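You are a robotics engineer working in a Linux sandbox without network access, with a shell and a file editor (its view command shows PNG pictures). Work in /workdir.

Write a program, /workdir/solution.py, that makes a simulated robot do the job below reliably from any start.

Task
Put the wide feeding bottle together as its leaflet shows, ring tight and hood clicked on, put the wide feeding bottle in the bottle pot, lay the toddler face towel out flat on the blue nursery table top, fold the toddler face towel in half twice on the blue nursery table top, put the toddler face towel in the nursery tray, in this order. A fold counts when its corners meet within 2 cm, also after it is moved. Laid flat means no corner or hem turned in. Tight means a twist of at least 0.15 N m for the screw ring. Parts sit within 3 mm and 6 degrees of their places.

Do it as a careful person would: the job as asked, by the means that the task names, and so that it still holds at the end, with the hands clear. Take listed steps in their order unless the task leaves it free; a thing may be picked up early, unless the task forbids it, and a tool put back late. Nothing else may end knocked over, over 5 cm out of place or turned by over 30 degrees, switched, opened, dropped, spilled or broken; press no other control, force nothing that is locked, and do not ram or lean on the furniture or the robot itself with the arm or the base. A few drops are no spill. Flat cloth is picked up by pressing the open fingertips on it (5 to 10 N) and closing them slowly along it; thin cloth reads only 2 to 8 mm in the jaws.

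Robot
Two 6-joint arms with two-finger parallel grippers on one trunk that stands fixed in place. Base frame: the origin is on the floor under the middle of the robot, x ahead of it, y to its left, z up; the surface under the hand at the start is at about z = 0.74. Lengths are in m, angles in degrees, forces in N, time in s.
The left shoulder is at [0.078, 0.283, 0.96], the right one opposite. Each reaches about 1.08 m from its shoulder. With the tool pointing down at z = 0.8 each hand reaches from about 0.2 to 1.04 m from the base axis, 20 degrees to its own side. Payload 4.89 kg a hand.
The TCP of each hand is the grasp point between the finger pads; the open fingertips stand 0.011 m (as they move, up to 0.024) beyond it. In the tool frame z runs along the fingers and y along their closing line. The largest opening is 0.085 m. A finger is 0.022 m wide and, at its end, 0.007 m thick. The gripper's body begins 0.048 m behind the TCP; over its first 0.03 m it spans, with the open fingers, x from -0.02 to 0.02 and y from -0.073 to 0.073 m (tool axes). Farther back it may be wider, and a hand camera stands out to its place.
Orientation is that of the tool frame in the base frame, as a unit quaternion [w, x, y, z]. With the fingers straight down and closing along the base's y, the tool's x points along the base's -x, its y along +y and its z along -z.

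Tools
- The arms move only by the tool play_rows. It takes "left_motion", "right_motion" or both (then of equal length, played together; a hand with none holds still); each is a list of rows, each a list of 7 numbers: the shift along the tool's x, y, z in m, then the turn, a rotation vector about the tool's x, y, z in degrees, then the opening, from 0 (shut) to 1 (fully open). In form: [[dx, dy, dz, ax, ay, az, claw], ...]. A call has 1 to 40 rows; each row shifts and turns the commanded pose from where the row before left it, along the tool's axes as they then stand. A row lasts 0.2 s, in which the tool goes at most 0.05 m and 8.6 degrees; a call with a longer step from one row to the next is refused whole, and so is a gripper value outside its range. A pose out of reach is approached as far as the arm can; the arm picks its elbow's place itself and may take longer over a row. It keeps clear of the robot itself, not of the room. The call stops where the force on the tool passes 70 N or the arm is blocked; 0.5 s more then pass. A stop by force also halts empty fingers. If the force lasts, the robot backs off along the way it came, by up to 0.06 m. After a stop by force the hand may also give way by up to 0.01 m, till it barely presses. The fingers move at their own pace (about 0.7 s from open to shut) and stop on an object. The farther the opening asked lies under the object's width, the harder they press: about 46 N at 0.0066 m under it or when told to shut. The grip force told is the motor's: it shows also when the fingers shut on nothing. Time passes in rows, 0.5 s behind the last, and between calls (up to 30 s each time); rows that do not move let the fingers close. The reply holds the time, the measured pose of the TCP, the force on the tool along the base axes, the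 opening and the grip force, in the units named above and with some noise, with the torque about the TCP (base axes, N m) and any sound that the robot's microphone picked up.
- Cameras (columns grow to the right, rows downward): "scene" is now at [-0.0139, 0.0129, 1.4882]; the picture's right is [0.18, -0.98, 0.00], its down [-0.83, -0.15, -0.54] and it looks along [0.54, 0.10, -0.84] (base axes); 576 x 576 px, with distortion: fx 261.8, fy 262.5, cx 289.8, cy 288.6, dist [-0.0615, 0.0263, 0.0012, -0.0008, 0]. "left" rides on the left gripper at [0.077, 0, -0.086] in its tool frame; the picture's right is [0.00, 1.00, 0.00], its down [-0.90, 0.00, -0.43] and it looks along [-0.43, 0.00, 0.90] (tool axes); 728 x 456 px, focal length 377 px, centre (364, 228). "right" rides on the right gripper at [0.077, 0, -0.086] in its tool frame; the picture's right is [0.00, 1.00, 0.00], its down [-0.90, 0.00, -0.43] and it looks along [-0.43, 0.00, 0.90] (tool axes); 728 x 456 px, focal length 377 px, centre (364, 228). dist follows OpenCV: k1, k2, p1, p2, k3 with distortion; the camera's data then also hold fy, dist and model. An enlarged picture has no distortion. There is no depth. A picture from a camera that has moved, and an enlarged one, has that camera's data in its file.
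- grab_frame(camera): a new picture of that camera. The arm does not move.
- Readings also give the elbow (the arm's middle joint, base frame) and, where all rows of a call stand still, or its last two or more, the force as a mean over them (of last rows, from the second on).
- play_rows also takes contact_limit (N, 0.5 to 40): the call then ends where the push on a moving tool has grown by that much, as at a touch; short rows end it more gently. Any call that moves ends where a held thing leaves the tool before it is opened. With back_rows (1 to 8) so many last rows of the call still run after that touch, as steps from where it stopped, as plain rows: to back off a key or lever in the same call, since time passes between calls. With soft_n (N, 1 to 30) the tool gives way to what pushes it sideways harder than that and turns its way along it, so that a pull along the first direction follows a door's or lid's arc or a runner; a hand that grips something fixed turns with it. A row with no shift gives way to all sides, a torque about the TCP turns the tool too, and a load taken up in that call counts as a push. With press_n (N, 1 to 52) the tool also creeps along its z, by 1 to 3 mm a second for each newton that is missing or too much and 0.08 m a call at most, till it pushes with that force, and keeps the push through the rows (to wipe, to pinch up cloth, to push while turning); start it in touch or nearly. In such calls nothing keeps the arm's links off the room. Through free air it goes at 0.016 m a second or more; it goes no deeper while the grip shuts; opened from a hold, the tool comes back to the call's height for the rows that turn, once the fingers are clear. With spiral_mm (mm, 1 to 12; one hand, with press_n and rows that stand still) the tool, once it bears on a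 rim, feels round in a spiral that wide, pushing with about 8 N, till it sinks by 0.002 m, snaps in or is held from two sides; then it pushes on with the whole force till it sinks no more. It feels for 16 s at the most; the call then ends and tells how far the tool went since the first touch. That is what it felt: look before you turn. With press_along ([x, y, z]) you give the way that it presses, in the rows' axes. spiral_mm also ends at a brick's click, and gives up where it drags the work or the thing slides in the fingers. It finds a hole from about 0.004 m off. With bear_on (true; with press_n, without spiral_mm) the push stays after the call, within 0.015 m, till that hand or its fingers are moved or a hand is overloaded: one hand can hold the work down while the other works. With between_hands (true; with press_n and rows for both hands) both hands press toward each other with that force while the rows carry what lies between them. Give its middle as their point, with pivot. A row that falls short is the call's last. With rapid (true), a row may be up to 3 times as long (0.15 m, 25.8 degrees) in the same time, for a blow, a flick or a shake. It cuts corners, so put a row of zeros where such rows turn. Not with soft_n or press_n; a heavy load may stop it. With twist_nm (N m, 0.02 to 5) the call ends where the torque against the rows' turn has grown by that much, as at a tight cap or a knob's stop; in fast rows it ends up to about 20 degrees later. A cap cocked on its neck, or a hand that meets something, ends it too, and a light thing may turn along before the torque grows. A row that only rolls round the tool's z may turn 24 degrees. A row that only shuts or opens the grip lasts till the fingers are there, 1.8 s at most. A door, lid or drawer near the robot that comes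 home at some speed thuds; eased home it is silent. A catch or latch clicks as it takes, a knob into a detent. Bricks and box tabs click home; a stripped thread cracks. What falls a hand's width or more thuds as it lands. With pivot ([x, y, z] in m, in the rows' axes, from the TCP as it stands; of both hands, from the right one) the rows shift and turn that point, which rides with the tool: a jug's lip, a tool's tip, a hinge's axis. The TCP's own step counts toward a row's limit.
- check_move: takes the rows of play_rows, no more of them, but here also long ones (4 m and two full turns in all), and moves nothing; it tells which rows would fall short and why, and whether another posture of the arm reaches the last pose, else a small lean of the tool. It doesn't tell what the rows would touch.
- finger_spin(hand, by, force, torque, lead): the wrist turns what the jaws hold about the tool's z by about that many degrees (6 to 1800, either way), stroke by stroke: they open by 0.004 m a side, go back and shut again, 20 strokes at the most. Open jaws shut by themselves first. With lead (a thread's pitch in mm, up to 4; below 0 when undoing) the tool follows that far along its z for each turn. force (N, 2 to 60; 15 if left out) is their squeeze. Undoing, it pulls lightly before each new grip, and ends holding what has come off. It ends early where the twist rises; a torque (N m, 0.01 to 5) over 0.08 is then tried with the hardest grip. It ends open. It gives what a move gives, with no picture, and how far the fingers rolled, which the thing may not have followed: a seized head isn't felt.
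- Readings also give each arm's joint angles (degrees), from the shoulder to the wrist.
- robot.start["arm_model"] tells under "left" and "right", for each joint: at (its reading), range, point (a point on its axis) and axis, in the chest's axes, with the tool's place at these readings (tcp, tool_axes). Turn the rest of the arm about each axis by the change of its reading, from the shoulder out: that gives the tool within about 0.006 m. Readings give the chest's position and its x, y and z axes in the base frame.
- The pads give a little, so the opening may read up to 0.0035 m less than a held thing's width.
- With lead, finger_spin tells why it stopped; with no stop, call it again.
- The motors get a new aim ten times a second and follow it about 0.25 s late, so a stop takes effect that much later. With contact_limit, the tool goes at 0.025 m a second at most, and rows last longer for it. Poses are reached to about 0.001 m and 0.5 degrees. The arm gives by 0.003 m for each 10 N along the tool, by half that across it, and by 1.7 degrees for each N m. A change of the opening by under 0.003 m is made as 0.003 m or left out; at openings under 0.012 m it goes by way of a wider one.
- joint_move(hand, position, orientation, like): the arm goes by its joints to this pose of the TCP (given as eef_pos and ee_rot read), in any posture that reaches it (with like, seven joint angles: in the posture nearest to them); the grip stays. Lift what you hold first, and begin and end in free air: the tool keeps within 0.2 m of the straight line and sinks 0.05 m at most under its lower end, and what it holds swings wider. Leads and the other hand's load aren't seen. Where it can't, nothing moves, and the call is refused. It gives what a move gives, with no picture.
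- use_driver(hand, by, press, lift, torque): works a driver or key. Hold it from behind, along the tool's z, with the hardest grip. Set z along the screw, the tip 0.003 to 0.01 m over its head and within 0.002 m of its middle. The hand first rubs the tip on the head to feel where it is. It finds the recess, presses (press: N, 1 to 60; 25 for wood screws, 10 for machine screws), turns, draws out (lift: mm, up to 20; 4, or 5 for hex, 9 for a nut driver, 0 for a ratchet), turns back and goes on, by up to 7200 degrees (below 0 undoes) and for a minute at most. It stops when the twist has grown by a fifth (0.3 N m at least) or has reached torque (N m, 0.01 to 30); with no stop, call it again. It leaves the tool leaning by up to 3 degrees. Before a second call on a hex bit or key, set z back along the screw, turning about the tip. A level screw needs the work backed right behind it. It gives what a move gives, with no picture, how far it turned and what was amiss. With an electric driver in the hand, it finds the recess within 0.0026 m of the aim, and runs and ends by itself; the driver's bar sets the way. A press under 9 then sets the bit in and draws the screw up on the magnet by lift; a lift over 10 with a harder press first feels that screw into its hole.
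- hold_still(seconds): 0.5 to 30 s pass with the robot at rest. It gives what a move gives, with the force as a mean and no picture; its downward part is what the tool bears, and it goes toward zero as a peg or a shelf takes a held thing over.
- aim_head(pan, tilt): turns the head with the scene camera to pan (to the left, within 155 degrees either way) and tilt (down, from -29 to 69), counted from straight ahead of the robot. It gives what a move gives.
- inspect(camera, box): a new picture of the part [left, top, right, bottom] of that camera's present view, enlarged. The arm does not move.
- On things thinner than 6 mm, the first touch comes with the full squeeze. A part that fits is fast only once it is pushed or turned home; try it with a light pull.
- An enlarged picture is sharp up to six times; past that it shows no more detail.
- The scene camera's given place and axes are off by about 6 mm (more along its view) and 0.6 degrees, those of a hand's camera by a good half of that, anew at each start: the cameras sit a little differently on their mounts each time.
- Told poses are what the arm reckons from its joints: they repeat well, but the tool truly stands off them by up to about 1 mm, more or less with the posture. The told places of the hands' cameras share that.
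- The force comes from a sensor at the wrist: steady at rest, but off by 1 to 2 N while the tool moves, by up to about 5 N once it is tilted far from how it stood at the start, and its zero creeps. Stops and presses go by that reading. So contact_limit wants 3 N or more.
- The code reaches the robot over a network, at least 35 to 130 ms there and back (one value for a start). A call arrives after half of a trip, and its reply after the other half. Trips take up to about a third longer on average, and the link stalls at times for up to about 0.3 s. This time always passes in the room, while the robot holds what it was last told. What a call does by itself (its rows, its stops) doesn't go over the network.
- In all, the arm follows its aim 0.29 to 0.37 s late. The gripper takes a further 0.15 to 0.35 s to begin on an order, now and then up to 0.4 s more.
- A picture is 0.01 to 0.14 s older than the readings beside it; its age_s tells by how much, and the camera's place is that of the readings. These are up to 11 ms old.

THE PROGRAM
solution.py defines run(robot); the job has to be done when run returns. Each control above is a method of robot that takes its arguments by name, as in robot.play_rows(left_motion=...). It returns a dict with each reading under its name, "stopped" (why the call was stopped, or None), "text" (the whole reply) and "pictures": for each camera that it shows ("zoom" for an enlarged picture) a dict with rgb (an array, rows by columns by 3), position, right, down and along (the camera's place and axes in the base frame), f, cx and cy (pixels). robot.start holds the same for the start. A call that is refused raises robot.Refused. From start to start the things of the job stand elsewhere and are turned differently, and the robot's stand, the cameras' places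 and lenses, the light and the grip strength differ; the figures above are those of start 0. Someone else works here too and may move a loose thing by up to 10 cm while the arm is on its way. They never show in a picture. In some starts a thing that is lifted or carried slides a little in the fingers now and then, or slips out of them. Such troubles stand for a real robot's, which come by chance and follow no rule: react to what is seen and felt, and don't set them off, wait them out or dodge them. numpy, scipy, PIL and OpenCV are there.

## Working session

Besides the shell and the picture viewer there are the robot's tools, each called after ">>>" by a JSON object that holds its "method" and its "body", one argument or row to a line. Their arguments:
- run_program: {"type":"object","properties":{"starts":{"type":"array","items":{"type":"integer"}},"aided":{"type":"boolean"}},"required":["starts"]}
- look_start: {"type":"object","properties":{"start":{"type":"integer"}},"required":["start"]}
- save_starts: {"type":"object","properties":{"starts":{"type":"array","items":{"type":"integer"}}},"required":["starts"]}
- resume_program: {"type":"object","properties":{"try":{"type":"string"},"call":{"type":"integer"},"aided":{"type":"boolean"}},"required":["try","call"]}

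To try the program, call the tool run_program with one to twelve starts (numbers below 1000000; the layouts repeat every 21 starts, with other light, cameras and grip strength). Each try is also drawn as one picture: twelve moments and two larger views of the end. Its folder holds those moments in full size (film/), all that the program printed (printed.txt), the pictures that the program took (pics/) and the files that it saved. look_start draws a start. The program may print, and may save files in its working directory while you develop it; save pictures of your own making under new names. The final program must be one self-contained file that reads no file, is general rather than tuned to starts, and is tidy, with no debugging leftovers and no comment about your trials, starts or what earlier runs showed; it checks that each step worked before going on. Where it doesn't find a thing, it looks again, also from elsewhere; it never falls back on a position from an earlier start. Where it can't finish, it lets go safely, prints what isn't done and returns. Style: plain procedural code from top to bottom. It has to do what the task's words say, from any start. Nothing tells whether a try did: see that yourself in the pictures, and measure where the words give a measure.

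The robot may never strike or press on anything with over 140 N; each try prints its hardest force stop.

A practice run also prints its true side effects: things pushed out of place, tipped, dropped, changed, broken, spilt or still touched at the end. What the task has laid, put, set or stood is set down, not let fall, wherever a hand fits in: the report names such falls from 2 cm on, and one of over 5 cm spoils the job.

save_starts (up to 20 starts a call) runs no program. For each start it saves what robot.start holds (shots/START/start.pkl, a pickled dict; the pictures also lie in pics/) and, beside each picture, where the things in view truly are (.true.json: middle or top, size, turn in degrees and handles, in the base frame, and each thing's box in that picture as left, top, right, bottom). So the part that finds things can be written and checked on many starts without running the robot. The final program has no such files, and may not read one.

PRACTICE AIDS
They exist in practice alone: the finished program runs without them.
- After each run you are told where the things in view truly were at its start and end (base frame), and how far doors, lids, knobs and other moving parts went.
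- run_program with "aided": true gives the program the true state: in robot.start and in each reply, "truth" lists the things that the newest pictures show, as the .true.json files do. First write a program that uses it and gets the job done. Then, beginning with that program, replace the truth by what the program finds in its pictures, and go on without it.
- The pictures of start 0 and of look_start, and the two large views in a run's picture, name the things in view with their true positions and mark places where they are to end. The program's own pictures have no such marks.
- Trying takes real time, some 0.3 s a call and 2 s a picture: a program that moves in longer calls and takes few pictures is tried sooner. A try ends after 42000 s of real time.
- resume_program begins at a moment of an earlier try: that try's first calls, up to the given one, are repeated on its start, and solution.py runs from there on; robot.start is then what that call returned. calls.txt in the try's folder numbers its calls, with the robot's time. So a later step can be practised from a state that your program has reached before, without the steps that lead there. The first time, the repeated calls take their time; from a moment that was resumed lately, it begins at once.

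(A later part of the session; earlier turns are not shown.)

```bash
cd /workdir && cat dev/s2_vision.py dev/s4_bottle.py
```

```text
# ---------------------------------------------------------------- pictures

def unit(vector):
    return np.asarray(vector, float) / max(np.linalg.norm(vector), 1e-9)


def heading(degrees):
    angle = np.radians(degrees)
    return np.stack([np.cos(angle), np.sin(angle)], -1)


def turned(points, degrees):
    cos, sin = heading(degrees)
    return np.asarray(points) @ np.array([[cos, sin], [-sin, cos]])


def grid(centre, half, cell):
    steps = np.arange(-half, half + cell / 2, cell)
    return np.stack(np.meshgrid(centre[0] + steps, centre[1] + steps, indexing='ij'), -1)


def pixels(picture, xy, z):
    """Where the points xy at the height z lie in the picture."""
    xy = np.asarray(xy, float)
    ray = np.concatenate([xy, np.broadcast_to(z, xy.shape[:-1] + (1,))], -1) - picture['position']
    depth = np.maximum(ray @ picture['along'], 1e-3)
    x, y = ray @ picture['right'] / depth, ray @ picture['down'] / depth
    if 'dist' in picture:
        k1, k2, p1, p2 = picture['dist'][:4]
        r = x * x + y * y
        gain = 1 + k1 * r + k2 * r * r
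        x, y = x * gain + 2 * p1 * x * y + p2 * (r + 2 * x * x), y * gain + p1 * (r + 2 * y * y) + 2 * p2 * x * y
    return np.stack([picture['cx'] + picture['f'] * x, picture['cy'] + picture.get('fy', picture['f']) * y], -1)


def smoothed(picture):
    return cv2.GaussianBlur(picture['rgb'].astype(np.float32), (0, 0), 0.8)


def towel_coloured(rgb):
    red, green, blue = np.moveaxis(rgb, -1, 0)
    mask = (red - blue > 0.3 * (red + blue) + 3) & (red > 0.95 * green) & (green > 0.55 * red)
    return cv2.morphologyEx(mask.astype(np.uint8), cv2.MORPH_OPEN, np.ones((3, 3), np.uint8))


def plan_view(picture, centre, half, cell, z=TABLE):
    """The picture laid out on a level plane (rows along x, columns along y), each cell named by its hue."""
    at = pixels(picture, grid(centre, half, cell), z).astype(np.float32)
    rgb = cv2.remap(smoothed(picture), at[..., 0], at[..., 1], cv2.INTER_LINEAR)
    logs = np.log(rgb + 2)
    hue = logs[..., ::2] - logs[..., 1:2]
    green = rgb[..., 1]
    seen = green > 0
    if not seen.any():
        raise GiveUp('a camera shows nothing of the table')
    blueness = hue[..., 1] - hue[..., 0]
    lit = seen & (green >= 0.5 * np.percentile(green[seen], 70))
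    table = lit & (np.abs(blueness - np.percentile(blueness[lit], 88, method='nearest')) < 0.13)
    hue -= np.median(hue[table], 0)
    light = logs[..., 1] - np.median(logs[table, 1])
    label = np.argmin([np.square(hue - np.float32(own)).sum(-1) for own in HUES.values()], 0)
    label[~seen | (np.isin(label, (1, 2)) & (light < -0.65))] = -1
    return {'label': label, 'light': light, 'cloth': towel_coloured(rgb), 'corner': np.asarray(centre[:2]) - half,
            'cell': cell, 'eye': picture['position']}


def mask_of(view, weights):
    return np.float32([weights.get(hue, 0) for hue in HUES] + [0])[view['label']]


def sample(view, image, xy):
    """The values of an image that has the cells of the view, at the points xy."""
    cells = np.round((np.asarray(xy) - view['corner']) / view['cell']).astype(int)
    return image[np.clip(cells[..., 0], 0, image.shape[0] - 1), np.clip(cells[..., 1], 0, image.shape[1] - 1)]


def outline_model(name):
    """Outward normals round a thing and, for each, the points (x, y, height) that may make its outline there."""
    if name in ROUND:
        normals = heading(np.arange(0, 360, 12))
        return normals, np.array([[[*normal * radius, height] for height, radius in ROUND[name]]
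                                  for normal in normals])
    length, width, height = OBLONG[name]
    if name == 'leaflet':
        edge = [((-1, 0), [(0, y, 0)]) for y in np.linspace(-0.95, 0.95, 16) * width]
        edge += [((0, side), [(LEAFLET_LEAN * z, side * width, z)]) for side in (-1, 1)
                 for z in (0.01, 0.02, 0.03, 0.04, 0.05)]
    else:
        rim = [((side, 0), (side * length, part * width)) for side in (-1, 1) for part in np.linspace(-0.8, 0.8, 7)]
        rim += [((0, side), (part * length, side * width)) for side in (-1, 1) for part in np.linspace(-0.8, 0.8, 7)]
        edge = [(normal, [(*xy, height), (*(np.array(xy) - 0.005 * np.array(normal)), 0)]) for normal, xy in rim]
    return np.array([normal for normal, _ in edge], float), np.array([points for _, points in edge])


def outline_fit(view, name, spots, yaws=(0,), lift=0.0, blur=0.002):
    """The spot and yaw at which the thing's outline best parts its own hues from the rest, and how well (0 to 1)."""
    own = cv2.GaussianBlur(mask_of(view, LOOKS[name]), (0, 0), 0.7 * blur / view['cell'])
    normals, points = outline_model(name)
    eye = view['eye']
    stretch = ((eye[2] - TABLE) / (eye[2] - TABLE - lift - points[..., 2]))[..., None]
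    best = (-1.0, spots[0], 0)
    for yaw in yaws:
        out = turned(normals, yaw)
        shadow = eye[:2] + (spots[:, None, None] + turned(points[..., :2], yaw) - eye[:2]) * stretch
        outermost = np.argmax((shadow * out[:, None]).sum(-1), -1)
        edge = np.take_along_axis(shadow, outermost[..., None, None], 2)[:, :, 0]
        score = (sample(view, own, edge - blur * out) - sample(view, own, edge + blur * out)).mean(1)
        score += 0.25 * (sample(view, own, edge - 2.5 * blur * out) - sample(view, own, edge + 2.5 * blur * out)).mean(1)
        if score.max() / 1.1 > best[0]:
            best = (score.max() / 1.1, spots[score.argmax()], yaw)
    return best


def find_in(view, name, spots, yaws=(0,), lift=0.0, step=0.004, blur=0.002):
    """Looks for a thing at the given spots, which lie a step apart; gives how well it fits, its place and its yaw."""
    if len(spots) == 0:
        return 0.0, np.zeros(2), 0
    _, xy, yaw = outline_fit(view, name, spots, yaws, lift, max(step, blur))
    yaws = yaw + np.arange(-6, 7, 1.5) if len(yaws) > 1 else yaws
    return outline_fit(view, name, grid(xy, 1.5 * step, step / 6).reshape(-1, 2), yaws, lift, blur)


def gap_to(name, xy):
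    """How far the points xy lie outside the footprint of a thing; behind the leaflet's foot counts as inside."""
    offset = turned(np.asarray(xy) - PLACE[name][:2], -PLACE[name][2])
    if name in ROUND:
        return np.linalg.norm(offset, axis=-1) - max(radius for _, radius in ROUND[name])
    beyond = np.abs(offset) - OBLONG[name][:2]
    if name == 'leaflet':
        beyond[..., 0] = -offset[..., 0]
    return np.linalg.norm(np.maximum(beyond, 0), axis=-1) + np.minimum(beyond.max(-1), 0)


def height_of(name):
    name = 'bottle' if name == 'pot' and 'bottle' in MOUNTED else name
    return max(height for height, _ in ROUND[name]) if name in ROUND else OBLONG[name][2]


def inside_table(xy):
    """How far the points xy lie inside the front and back edges of the table top."""
    depth = (np.asarray(xy) - SCENE['edge'][:2]) @ heading(SCENE['edge'][2])
    return np.minimum(depth, TABLE_DEPTH - depth)


def trace_table(view):
    """Finds the table's front edge from the line where its front face parts from what lies before it."""
    top = cv2.blur(mask_of(view, {'table': 1}), (3, 3))
    starts = np.stack(np.broadcast_arrays(np.arange(0.1, 0.6, 0.002), 0.0), -1)[:, None]
    best = (0.25, None)
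    for yaw in np.arange(-15, 16):
        line = starts + np.linspace(-0.3, 0.3, 40)[:, None] * heading(yaw + 90)
        score = np.mean([sample(view, top, line + (step, 0)) - sample(view, top, line - (step, 0))
                         for step in (0.003, 0.008, 0.02)], (0, 2))
        if score.max() > best[0]:
            best = (score.max(), np.r_[starts[score.argmax(), 0], yaw])
    if best[1] is None:
        raise GiveUp('the table top is not in view')
    SCENE['edge'] = best[1]
    SCENE['edge'][0] += (best[1][0] - view['eye'][0]) * TABLE_THICK / (view['eye'][2] - TABLE)


def find_anywhere(view, name):
    """Looks for a thing wherever it could stand: near its hues, on the table and not inside a larger thing."""
    half = view['cell'] * (len(view['label']) - 1) / 2
    step = 0.005 if name in ROUND else 0.012
    spots = grid(view['corner'] + half, half, step).reshape(-1, 2)
    size = round((0.07 if name in ROUND else 0.3) / view['cell'])
    for weights, least in ((LOOKS[name], 0.02 if name in ROUND else 0.15), ({'table': 1}, 0.1)):
        spots = spots[sample(view, cv2.blur(mask_of(view, weights), (size, size)), spots) > least]
    spots = spots[inside_table(spots) > 0.012]
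    for other in [*OBLONG, 'bottle'][:4 if name == 'hood' else 3]:
        if other != name and other in PLACE:
            spots = spots[gap_to(other, spots) > 0.012]
    if name in ROUND:
        return find_in(view, name, spots, step=step, blur=1.5 * view['cell'])
    yaws = np.arange(-24, 25, 6) if name == 'leaflet' else np.arange(-90, 90, 9)
    return find_in(view, name, spots, yaws, step=step, blur=0.004)


def find_near(view, name, xy, within=0.012, lift=0.0):
    return find_in(view, name, grid(xy, within, 0.003).reshape(-1, 2), lift=lift, step=0.003, blur=0.0015)[:2]


# ---------------------------------------------------------------- the bottle

def room_at(xy, z, yaw, gap, but=()):
    """The least distance between a hand that points down and the things on the table."""
    discs = [((0, side * across), radius, over) for side in (-1, 1) for across, radius, over in
             ((gap / 2 + 0.004, 0.012, -0.022), (gap / 2 + 0.016, 0.017, 0.012), (0.053, 0.022, 0.043))]
    discs += [((0, 0), 0.045, 0.07), ((-0.077, 0), 0.04, 0.055)]
    room = 1.0
    for offset, radius, over in discs:
        centre, height = xy + turned(offset, yaw), z + over - TABLE
        for name in PLACE:
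            heap = 0.03 * (name == 'basket' and 'bottle' not in MOUNTED)
            if name not in but and height < height_of(name) + heap + 0.004:
                outside = gap_to(name, centre)
                spare = {'leaflet': LEAFLET_LEAN * height, 'pot': 0.011 * (height > 0.065),
                         'tray': max(0, -2 * outside - 0.005)}
                room = min(room, outside + spare.get(name, 0) - radius)
    return room


def grip_yaws(hand, name):
    """Two yaws at right angles between which the hand can roll round a part; the second is None without the room."""
    yaws = np.arange(-120, 121, 15)
    part = PARTS[name]
    rooms = np.array([room_at(PLACE[name][:2], TABLE + part['hold'], yaw, part['wide'], [name]) for yaw in yaws])
    sweeps = np.array([rooms[first:first + 7].min() for first in range(len(yaws) - 6)])
    best = np.argmax(np.minimum(sweeps, 0.012) - 2e-5 * np.abs(yaws[:-6]))
    if sweeps[best] > 0.004 and hand == 'right':
        return yaws[best], yaws[best + 6]
    return yaws[np.argmax(np.minimum(rooms, 0.015) - 2e-5 * np.abs(yaws))], None


def free_spot(name, hand, near):
    """A place on the table, in reach of this hand and the right one, with room all round for the hand."""
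    spots = grid(SCENE['middle'], 0.35, 0.01).reshape(-1, 2)
    spots = spots[(inside_table(spots) > 0.07) & (np.maximum(reach(hand, spots), reach('right', spots)) < 0.8)
                  & (reach('right', spots) > 0.36)]
    if 'leaflet' in PLACE:
        spots = spots[(PLACE['leaflet'][:2] - spots) @ heading(PLACE['leaflet'][2]) > 0.07]
    if len(spots) == 0:
        raise GiveUp('no part of the table top is in reach')
    room = np.zeros(len(spots))
    for other in PLACE:
        if other != name:
            tall = other == 'bottle' or name == 'bottle' and other in PARTS
            room = np.minimum(room, gap_to(other, spots) - (0.135 if tall else 0.085))
    return spots[np.argmax(room - 0.02 * np.linalg.norm(spots - near, axis=1))]


def holds(hand):
    least, most = PARTS[HELD[hand][0]]['reads']
    return least < jaws(hand) < most


def lose(robot, hand):
    """Forgets a part that is no longer properly in the jaws."""
    PLACE.pop(HELD.pop(hand)[0], None)
    go(robot, hand, to(gap=0.06))


def release(robot, hand, gap):
    HELD.pop(hand, None)
    go(robot, hand, to(gap=gap), to(z=AIM[hand][2] + 0.03, step=0.015), to(z=max(TRAVEL, AIM[hand][2] + 0.03)))


def carry(robot, hand, xy, yaw, over):
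    """Takes the held part to a place, its foot at least that high over the table. Tells if it is still held."""
    start = AIM[hand][:2]
    way = start + np.linspace(0, 1, 30)[:, None] * (xy - start)
    passed = [height_of(name) + SLIDE + 0.005 for name in PLACE if name != 'leaflet' and gap_to(name, way).min() < 0.11]
    z = TABLE + HELD[hand][1] + max([over] + passed)
    park(robot, [other for other in HANDS if other != hand])
    rise = [to(z=min(z, AIM[hand][2] + 0.015), step=0.008), to(z=z, step=0.035)] if AIM[hand][2] < z else []
    stopped = go(robot, hand, *rise, to(xy, z, yaw, step=0.04), to())
    if stopped and holds(hand):
        stopped = go(robot, hand, to(z=z), to(xy, z, yaw), to())
    if stopped or not holds(hand):
        lose(robot, hand)
    return hand in HELD


def set_down(robot, hand):
    """Stands the held part on a free spot of the table."""
    name, hold = HELD[hand]
    spot = free_spot(name, hand, AIM[hand][:2])
    if carry(robot, hand, spot, 0, SLIDE + 0.01):
        go(robot, hand, to(z=TABLE + hold + SLIDE))
        go(robot, hand, to(z=TABLE + hold - 0.004, step=0.004), contact_limit=4)
        PLACE[name] = np.r_[tcp(hand)[:2], 0]
        release(robot, hand, FULLY_OPEN if name == 'sleeve' else 0.07)


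def close_on(robot, name, centred):
    """Finds a standing part and shuts a hand on it; with centred, from two sides in turn, which puts it on the
    hand's axis. Gives the hand and, if the part was centred, its place."""
    part = PARTS[name]
    hold = TABLE + part['hold'] + (0.004 if name == 'bottle' and 'teat' in MOUNTED else 0)
    for _ in range(6):
        if name not in PLACE:
            search(robot, name)
        expected = PLACE[name][:2].copy()
        hand = 'right' if reach('right', expected) < max(0.85, reach('left', expected)) else 'left'
        travel(robot, hand, expected, grip_yaws(hand, name)[0], part['wide'], TRAVEL + 0.02 * (name == 'bottle'))
        if not glance(robot, hand, name):
            del PLACE[name]
            continue
        xy = PLACE[name][:2]
        if np.linalg.norm(xy - expected) > 0.045:
            continue
        first, second = grip_yaws(hand, name)
        go(robot, hand, to(xy, yaw=first), to(z=max(hold + 0.02, 0.825, TABLE + height_of(name) + 0.025)))
        if go(robot, hand, to(z=hold, step=0.005), contact_limit=6):
            continue
        if find_near(hand_view(robot, hand, xy, 0.3), name, xy, 0.003)[0] < 0.2:
            continue
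        line_up(robot, hand, tcp(hand)[:2], hold)
        place = None
        if centred and second is not None:
            go(robot, hand, to(gap=part['snug']))
            before, across = tcp(hand)[:2], heading(first + 90)
            go(robot, hand, to(gap=part['wide']), to(yaw=second, turn=23), to(), to(gap=0))
            place = tcp(hand)[:2] + across * ((before - tcp(hand)[:2]) @ across)
        else:
            go(robot, hand, to(gap=0))
< truncated lines 308-334 >
...""
    if 'bottle' not in PLACE:
        search(robot, 'bottle')
    crowded = any(name not in PLACE or gap_to(name, PLACE['bottle'][:2]) < 0.125 for name in PARTS if name != 'bottle')
    if crowded or reach('right', PLACE['bottle']) > 0.8:
        set_down(robot, close_on(robot, 'bottle', False)[0])
    centre_bottle(robot)


def bring_over_bottle(robot, name):
    """Fetches a part and holds it just over the bottle, on its axis, with the hand turned as it was when it found
    that axis. Gives the hand's place for that, or None."""
    place, yaw = fetch(robot, name), SCENE['yaw']
    off = turned(place - tcp('right')[:2], yaw - AIM['right'][3])
    if 'bottle' not in PLACE or np.linalg.norm(PLACE['bottle'][:2] - SCENE['axis']) > 0.012:
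        set_down(robot, 'right')
        centre_bottle(robot)
        return None
    target = SCENE['axis'] - off
    if not carry(robot, 'right', target, yaw, 0):
        return None
    if find_near(hand_view(robot, 'right'), 'bottle', SCENE['axis'], 0.003)[0] < 0.15:
        set_down(robot, 'right')
        search(robot, 'bottle')
        centre_bottle(robot)
        return None
    line_up(robot, 'right', target)
    return target


def over_seat(name):
    """How far the foot of the part in the right hand is over its seat."""
    return tcp('right')[2] - HELD['right'][1] - TABLE - PARTS[name]['seat']


def rock(robot):
    """Rocks the held part round on its foot under a light push, so that a rim under it guides it to the middle."""
    xy = AIM['right'][:2]
    leans = [to(xy, tilt=tilt, lean=lean) for tilt, lean in 5 * heading(np.arange(0, 721, 45))]
    go(robot, 'right', *leans, to(xy), to(), press_n=5, pivot=[0, 0, float(HELD['right'][1])])


def lower_to_seat(robot, name, target, clear, slack):
    """Lowers the held part by touch from that far over its seat; where it lands on a rim, it rocks it and then tries
    close by."""
    seat = TABLE + PARTS[name]['seat'] + HELD['right'][1]
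    go(robot, 'right', to(z=seat + clear, step=0.005), contact_limit=4)
    for shift in [np.zeros(2), *(0.0012 * heading(np.arange(0, 360, 90))), *(0.0022 * heading(np.arange(45, 360, 90)))]:
        line_up(robot, 'right', target + shift)
        touched = go(robot, 'right', to(z=seat - 0.007, step=0.003), contact_limit=4)
        if not touched or not holds('right'):
            return False
        before = 1.0
        while slack < over_seat(name) < before - 0.0015:
            before = over_seat(name)
            rock(robot)
        if over_seat(name) < slack:
            return True
        go(robot, 'right', to(z=tcp('right')[2] + 0.003), to(), to())
    return False


def seen_on_bottle(robot, name):
    view = hand_view(robot, 'right')
    fit, xy = find_near(view, name, SCENE['axis'], 0.009, PARTS[name]['seat'])
    return fit > 0.35 and np.linalg.norm(xy - SCENE['axis']) < 0.009


def note_mounted(name):
    MOUNTED.append(name)
    PLACE.pop(name, None)
    LOOKS['bottle'].update(LOOKS[name])
    ROUND['bottle'] += [(height + PARTS[name]['seat'], radius) for height, radius in ROUND[name]]


def take_back(robot):
    """After a part did not go on: puts it down again, if it is still held, and finds the bottle's axis anew."""
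    if 'right' in HELD:
        go(robot, 'right', to(z=TABLE + HELD['right'][1] + height_of('bottle') + SLIDE, step=0.015))
        set_down(robot, 'right')
    centre_bottle(robot)


def level_sleeve(robot):
    """Squeezes a sleeve level that has stuck askew on the bottle's shoulder, so that it slides on down."""
    fit, xy = find_near(hand_view(robot, 'right'), 'sleeve', SCENE['axis'], 0.03, 0.068)
    if fit > 0.35:
        go(robot, 'right', to(xy, yaw=SCENE['yaw'], gap=FULLY_OPEN), to(z=0.875))
        go(robot, 'right', to(z=0.828, step=0.005), contact_limit=4)
        go(robot, 'right', to(gap=0.05), to(gap=0.08), to(yaw=SCENE['yaw'] - 90, turn=23), to(), to(gap=0.05))
        PLACE['bottle'][:2] = xy
        release(robot, 'right', 0.08)


def mount_sleeve(robot):
    """The soft sleeve is held squashed, so the jaws let it round out as it passes the neck and then the body."""
    for _ in range(4):
        if bring_over_bottle(robot, 'sleeve') is None:
            continue
        hold = TABLE + HELD['right'][1]
        if go(robot, 'right', to(z=hold + 0.107, step=0.005), contact_limit=3):
            take_back(robot)
            continue
        easing = [to(gap=gap) for gap in (0.033, 0.038, 0.042, 0.046)]
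        go(robot, 'right', *easing, to(z=hold + 0.082, step=0.005), contact_limit=4)
        if jaws('right') < 0.055 or go(robot, 'right', to(z=0.81, step=0.005), contact_limit=4):
            z, yaw = AIM['right'][2:4]
            easing = [to(z=z - 0.003 * row, yaw=yaw - 8 * row, gap=0.047 + 0.003 * row) for row in range(1, 5)]
            go(robot, 'right', *easing, contact_limit=4)
        release(robot, 'right', 0.075)
        LOOKS['bottle'].update(LOOKS['sleeve'])
        if not seen_on_bottle(robot, 'sleeve'):
            level_sleeve(robot)
            centre_bottle(robot)
        if seen_on_bottle(robot, 'sleeve'):
            return note_mounted('sleeve')
        PLACE.pop('sleeve', None)
    raise GiveUp('the sleeve did not slide down the bottle')


def mount_on_neck(robot, name):
    for _ in range(4):
        target = bring_over_bottle(robot, name)
        if target is None:
            continue
        if lower_to_seat(robot, name, target, 0.018, 0.007 if name == 'teat' else 0.004):
            release(robot, 'right', 0.055)
            if seen_on_bottle(robot, name):
                return note_mounted(name)
        take_back(robot)
    raise GiveUp(f'the {name} did not go onto the bottle')


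def start_ring(robot):
    """Puts the ring over the teat and turns it onto the thread until it lifts the bottle. Gives how far it turned."""
    for _ in range(4):
        target = bring_over_bottle(robot, 'ring')
        if target is None:
            continue
        for _ in range(3):
            if not lower_to_seat(robot, 'ring', target, 0.02, 0.003):
                break
            go(robot, 'right', to(yaw=max(SCENE['yaw'] - 200, -130), turn=20), press_n=8)
            foot = tcp('right')[2]
            before = find_near(hand_view(robot, 'right'), 'sleeve', SCENE['axis'], 0.006, 0.011)[1]
            go(robot, 'right', to(z=foot + 0.02, step=0.007), to())
            after = find_near(hand_view(robot, 'right'), 'sleeve', SCENE['axis'], 0.012, 0.031)[1]
            if holds('right') and np.linalg.norm(after - before) < 0.004:
                HELD['right'] = ('ring', foot - TABLE)
                del PLACE['bottle']
                return SCENE['yaw'] - AIM['right'][3]
            go(robot, 'right', to(yaw=SCENE['yaw'], turn=23))
        take_back(robot)
    raise GiveUp('the ring did not take the thread')


def turn_ring(robot, degrees):
    """Screws the ring on by that much, or off if below 0, stroke by stroke. Gives how far it went before it stuck."""
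    done = 0.0
    while abs(degrees - done) > 1:
        stroke = np.clip(degrees - done, -330, 280)
        first = 150 if stroke > 0 else 190 + stroke
        go(robot, 'right', to(gap=0.062), to(yaw=first, turn=23), to(), to(gap=0))
        end = to(z=AIM['right'][2] - PITCH * stroke / 360, yaw=first - stroke, turn=12 if stroke > 0 else 20)
        stuck = go(robot, 'right', end, **{'twist_nm': 0.25} if stroke > 0 else {})
        done += first - AIM['right'][3]
        if stuck:
            break
    return done


def reseat_ring(robot, turns):
    """Unscrews a ring that has jammed, stirs the teat and the vent to the middle with it and starts it anew."""
    turn_ring(robot, -turns - 50)
    xy, z = AIM['right'][:2], AIM['right'][2]
    stirring = [to(xy + 0.003 * heading(angle)) for angle in range(0, 721, 45)]
    go(robot, 'right', to(z=z + 0.0025), to(), *stirring, to(xy), to(z=z - 0.0015), to())
    go(robot, 'right', to(), to(yaw=AIM['right'][3] - 90, turn=15), press_n=4)
    return 90


def tighten_ring(robot, turns):
    """The left hand takes the bottle's body from the side, in the air, and the right hand screws the ring home. A ring
    that sticks long before the end of its thread has jammed on a vent that lies askew."""
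    hold = HELD['right'][1]
    body, yaw, tilt = np.array([0.55, -0.05, 0.98]), -75, -80
    along = tool_axes([0, 0, 0, yaw, tilt, 0])[:, 2]
    near, far = body - 0.07 * along, body - 0.15 * along + [0, 0, 0.04]
    top = body[2] + hold - 0.062
    go(robot, 'right', to(z=top, step=0.035), to(body, step=0.04))
    if not holds('right'):
        raise GiveUp('the bottle slipped out of the hand')
    go(robot, 'left', to(far, far[2], yaw, FULLY_OPEN, tilt, step=0.08, turn=18), to(), rapid=True)
    go(robot, 'left', to(near, near[2], tilt=tilt), to(body, body[2], tilt=tilt, step=0.02), to(), to(gap=0))
    gripped, tight = 0.044 < jaws('left') < 0.06, False
    for attempt in range(6 * gripped):
        if attempt:
            turns = reseat_ring(robot, turns if turns < 1.4 * THREAD else 0)
        turns += turn_ring(robot, 1.5 * THREAD - turns)
        tight = 0.8 * THREAD < turns < 1.4 * THREAD and holds('right')
        if tight:
            break
    hold -= top - tcp('right')[2]
    HELD['right'] = ('ring', hold)
    go(robot, 'left', to(gap=FULLY_OPEN), to(near, near[2], tilt=tilt, step=0.025), to(far, far[2], tilt=tilt))
    park(robot, ['left'])
    go(robot, 'right', to(SCENE['axis'], yaw=0), to(z=TABLE + hold + SLIDE, step=0.04))
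    go(robot, 'right', to(z=TABLE + hold - 0.015, step=0.004), contact_limit=4)
    SCENE['axis'] = tcp('right')[:2]
    PLACE['bottle'] = np.r_[SCENE['axis'], 0]
    release(robot, 'right', 0.07)
    if not tight:
        raise GiveUp('the ring did not come tight')
    PARTS['ring']['seat'] -= PITCH * THREAD / 360
    PARTS['bottle'].update(hold=0.118, wide=0.070, snug=0.046, reads=PARTS['ring']['reads'])
    if not seen_on_bottle(robot, 'ring'):
        raise GiveUp('the bottle does not stand where it was put')
    note_mounted('ring')


def mount_hood(robot):
    for _ in range(4):
        target = bring_over_bottle(robot, 'hood')
        if target is None:
            continue
        if lower_to_seat(robot, 'hood', target, 0.02, 0.006):
            for force in (35, 45, 52):
                heard = READING['text']
                go(robot, 'right', *[to()] * 4, press_n=force)
                if any(sound in heard + READING['text'] for sound in ('snap', 'click')):
                    note_mounted('hood')
                    HELD['right'] = ('hood', tcp('right')[2] - TABLE)
                    go(robot, 'right', to(z=tcp('right')[2] + 0.002))
                    del PLACE['bottle']
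                    return
        take_back(robot)
    raise GiveUp('the hood did not click on')


def way_aside():
    """A way along the table's front edge that takes the pot off the towel's patch, or None if it is off it."""
    pot = PLACE.pop('pot')
    middle = towel_place()[0]
    PLACE['pot'], pot = pot, pot[:2].copy()
    forward = heading(SCENE['edge'][2])
    front = pot - forward * (inside_table(pot) - 0.042)
    best = (abs((pot - middle) @ across(forward)) + 0.02, None)
    for shift in np.arange(-0.45, 0.45, 0.01) if best[0] < 0.335 else ():
        spot = front + shift * across(forward)
        passed = np.r_[np.linspace(pot, front, 10)[1:], np.linspace(front, spot, 30)]
        aside = min(abs((spot - middle) @ across(forward)), 0.35) - 0.02 * abs(shift) - 0.005 * (shift > 0)
        free = all(gap_to(name, passed).min() > 0.04 for name in OBLONG if name in PLACE)
        if free and aside > best[0] and 0.26 < reach('right', spot) < 0.84:
            best = (aside, [pot, front, spot])
    return best[1]


def slide_pot(robot, way):
    """Draws the pot along a way by the bottle, which the right hand holds in it."""
    z, beyond = tcp('right')[2], way[-1] + 0.005 * unit(way[-1] - way[-2])
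    go(robot, 'right', to(z=z + 0.003), *[to(spot, step=0.012) for spot in (*way[1:-1], beyond, way[-1])], to())
    go(robot, 'right', to(z=z - 0.004, step=0.003), contact_limit=4)
    PLACE['pot'][:2] = way[-1]


def lower_into_pot(robot, xy):
    """Lowers the bottle by touch; if it sticks on the pot's wall, it stirs the pot to the middle and goes on. Tells if
    the bottle is down."""
    table = TABLE + HELD['right'][1]
    go(robot, 'right', to(xy, step=0.03), to())
    touched = go(robot, 'right', to(z=table - 0.008, step=0.005), contact_limit=4)
    if touched and 0.011 < tcp('right')[2] - table < 0.053:
        stirring = [to(xy + 0.006 * heading(angle)) for angle in range(0, 406, 45)]
        go(robot, 'right', to(z=tcp('right')[2] + 0.004), *stirring, to(xy), to())
        touched = go(robot, 'right', to(z=table - 0.008, step=0.005), contact_limit=4)
    return touched and tcp('right')[2] < table + SLIDE


def put_in_pot(robot):
    """Stands the bottle in the pot, and slides that aside if it is in the towel's way. Gives the way that it went."""
    for shift in [np.zeros(2), *(0.005 * heading([0, 90, 270, 180])), np.zeros(2)]:
        if 'pot' not in PLACE:
            search(robot, 'pot')
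        pot = PLACE['pot'][:2]
        if not carry(robot, 'right', pot + (0.05, 0), 0, 0.075):
            raise GiveUp('the bottle slipped out of the hand')
        if not glance(robot, 'right', 'pot'):
            del PLACE['pot']
            continue
        pot = PLACE['pot'][:2] + shift
        if lower_into_pot(robot, pot) and find_near(hand_view(robot, 'right'), 'pot', pot, 0.006)[0] > 0.25:
            PLACE.pop('bottle', None)
            way = way_aside()
            if way:
                slide_pot(robot, way)
            release(robot, 'right', 0.075)
            MOUNTED.append('bottle')
            return way
    raise GiveUp('the bottle did not go into the pot')


def return_pot(robot, way):
    """Slides the pot back to where it stood."""
    for _ in range(5):
        if 'pot' not in PLACE:
            search(robot, 'pot')
        travel(robot, 'right', PLACE['pot'][:2], 0, 0.08, 0.98)
        if not glance(robot, 'right', 'pot'):
            del PLACE['pot']
            continue
        pot = PLACE['pot'][:2].copy()
        if np.linalg.norm(pot - way[0]) < 0.02:
            return
        go(robot, 'right', to(pot), to(z=0.935))
        if not go(robot, 'right', to(z=TABLE + 0.142, step=0.005), contact_limit=4):
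            go(robot, 'right', to(gap=0))
            HELD['right'] = ('hood', 0.142)
            if holds('right'):
                slide_pot(robot, way[::-1] if np.linalg.norm(pot - way[0]) > 0.06 else [pot, way[0]])
        release(robot, 'right', 0.08)
    raise GiveUp('the pot is not back in its place')


def assemble_bottle(robot):
    stand_bottle_clear(robot)
    mount_sleeve(robot)
    centre_bottle(robot)
    mount_on_neck(robot, 'vent')
    mount_on_neck(robot, 'teat')
    centre_bottle(robot)
    tighten_ring(robot, start_ring(robot))
    mount_hood(robot)
```

```bash
cd /workdir && cat dev/ap2.py dev/tl.sh dev/tr.py | head -120; grep -n -B3 "stacked_corners [lr] .*(-4[0-9]," runs/038*/log.txt | cut -c1-260 | head -40
```

```text
"""apex choice on saved pictures: true sliver of the corner that sticks out most"""
import glob,pickle,numpy as np
src=''.join(open('/workdir/dev/'+f).read() for f in('s1_head.py','s2_vision.py','s3_move.py','s5a_cloth.py','s5b_towel.py')); exec(src)
out=[]
for f in sorted(glob.glob('runs/0[23][78]_*/*_s_take_long_hem*.pkl')):
    p,tr,st=pickle.load(open(f,'rb')); SCENE['offset']=st['offset']; R=st['R']
    hl,hr=np.array(R['left_eef_pos']),np.array(R['right_eef_pos']); middle=(hl+hr)[:2]/2; forward=-across(unit((hl-hr)[:2]))
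    c=[np.array(q['own_corners']) for q in tr or [] if 'own_corners' in q]
    if not c: continue
    c=c[0]
    il=np.linalg.norm(c-hl,axis=1).argmin(); ir=np.linalg.norm(c-hr,axis=1).argmin(); free=[k for k in range(4) if k not in(il,ir)]
    a,b=sorted(free,key=lambda k:-c[k,1])
    def sl(p,q,h): d=(h-q)[:2]; d/=np.linalg.norm(d); v=(p-q)[:2]; return 1000*(v[0]*d[1]-v[1]*d[0])
    sa,sb=-sl(c[a],c[b],c[il]),sl(c[b],c[a],c[ir])
    o=towel_outline(plan_view(corrected(p),middle-.1*forward,.2,.001,CLOTH))[0]
    k=corner_near(o,o[np.argmin(o@forward)],.02)
    if not k: out.append(f'{f[5:20]} none'); continue
    hand='L' if (k['tip']-middle)@across(forward)>0 else 'R'
    who='L' if np.linalg.norm(k['tip']-c[a,:2])<np.linalg.norm(k['tip']-c[b,:2]) else 'R'
    out.append(f"{f[5:20]} L{sa:4.0f} R{sb:4.0f} -> {who} {sa if who=='L' else sb:4.0f} hand {hand if hand!=who else '.'} side {1000*(k['tip']-middle)@across(forward):4.0f} a{k['angle']:4.0f}")
for i in range(0,len(out),2): print(' | '.join(x.ljust(66) for x in out[i:i+2]))
#!/bin/bash
# brief towel log
for d in "$@"; do echo "=== $d"; W=${W:-165} python3 /workdir/dev/lg.py $d/log.txt | sed -E 's/ (bottle|sleeve|vent|teat|ring|hood|pot)\([^)]*\)//g' | sed -n '/CLEARED\|BOTTLE DONE/,/Traceback/p' | grep -v -E "^#[0-9]+ PIC.$|survey|hover|park|pinch:|look:|PIC[lr] |change_hands:|take_diagonal:|box_of|let_go:|draw_taut:|lay_flat:|towel_place|pinch_middle:" | awk '/lowest_tip \(/{l=$0;next} /take_lowest_tip:/{if(l!=""){print $1,$2,"tip",$4,$5; l=""}; next} {print}'; done
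"""corner offsets (along way; toward near side) from the bottom corner, on the table and in the tray"""
import sys,pickle,glob,re,numpy as np,cv2
src=''.join(open('/workdir/dev/'+f).read() for f in('s1_head.py','s2_vision.py','s3_move.py','s5a_cloth.py','s5b_towel.py','s5c_fold.py')); exec(src)
def own(f):
    p,tr,st=pickle.load(open(f,'rb')); c=[np.array(q['own_corners']) for q in tr or [] if 'own_corners' in q]
    return (c[0] if c else None),st
for d in sys.argv[1:]:
    fs=sorted(glob.glob(d+'/*.pkl'))
    for i,f in enumerate(fs):
        if not re.search('pinch_(grip_folded|put_in_tray)',f): continue
        later=[g for g in fs[i+1:i+5] if 'look_at_towel' in g]
        if not later or not any('lay_folded' in g for g in fs[i+1:i+3]): continue
        c0,s0=own(f); c1,_=own(later[0]); _,s1=own(fs[i+1]); order=np.argsort(c0[:,2])
        out=[]
        for c,s in((c0,s0),(c1,s1)):
            way=heading(s['AIM']['right'][3]+90); way*=-np.sign(way[1]); ax=np.array([way,-across(way)])
            out.append(((c[order,:2]-c[order[0],:2])@ax.T*1000))
        fm=lambda a:' '.join('(%3.0f,%3.0f)'%tuple(v) for v in a[1:])
        print(d[5:].ljust(12),'table',fm(out[0]),'%2.0f'%spread_of(out[0]),'tray',fm(out[1]),'%2.0f'%spread_of(out[1]),'change',fm(out[1]-out[0]),'jaws %.1f'%(1000*s0['R']['right_opening']),'lean %.0f'%s1['AIM']['right'][5],'turn %.0f'%(s1['AIM']['right'][3]-s0['AIM']['right'][3]), (c1[order,2]*1000).round().astype(int))
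runs/038_start69/log.txt-553-#411 PIC 411_s_let_go_fold_lengthwise towel (359,-68,743) (416,-84,778) (469,241,762) (397,267,743) open 0.51
runs/038_start69/log.txt-554-#412 682s let_go:1196<let_go<fold_lengthwise L(438,238.8,926.6) o75.2 F(1.8,-0.1,1.1) R(394.9,-69.3,924.6) o74.8 F(-0.1,0.9,-0.9)  
runs/038_start69/log.txt-555-#413 PIC 413_l_stacked_corners__genexpr> towel (359,-68,743) (410,-77,779) (474,247,760) (397,267,743) open 0.51
runs/038_start69/log.txt:556:    stacked_corners l at(395,268) (-45,-20) (-2,1) (-3,2)
runs/038_start69/log.txt-557-#414 PIC 414_r_stacked_corners__genexpr>
runs/038_start69/log.txt:558:    stacked_corners r at(360,-68) (-41,6) (-2,0) (-3,1)
--
runs/038_start74/log.txt-376-#281 PIC 281_s_let_go_fold_lengthwise towel (417,-184,778) (377,-181,744) (393,156,743) (460,138,776) open 0.5
runs/038_start74/log.txt-377-#282 481s let_go:1196<let_go<fold_lengthwise L(436.7,125.7,925) o75.6 F(0.2,-0.3,-0.3) R(396.2,-176.5,924.8) o75.2 F(0,-0.3,-0.4)  
runs/038_start74/log.txt-378-#283 PIC 283_l_stacked_corners__genexpr> towel (438,-184,786) (375,-179,744) (391,156,743) (481,137,766) open 0.5
runs/038_start74/log.txt:379:    stacked_corners l at(394,155) (-48,-16) (0,1) (0,1)
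runs/038_start74/log.txt-380-#284 PIC 284_r_stacked_corners__genexpr>
runs/038_start74/log.txt:381:    stacked_corners r at(376,-178) (-41,7) (0,2) (-1,3)
```

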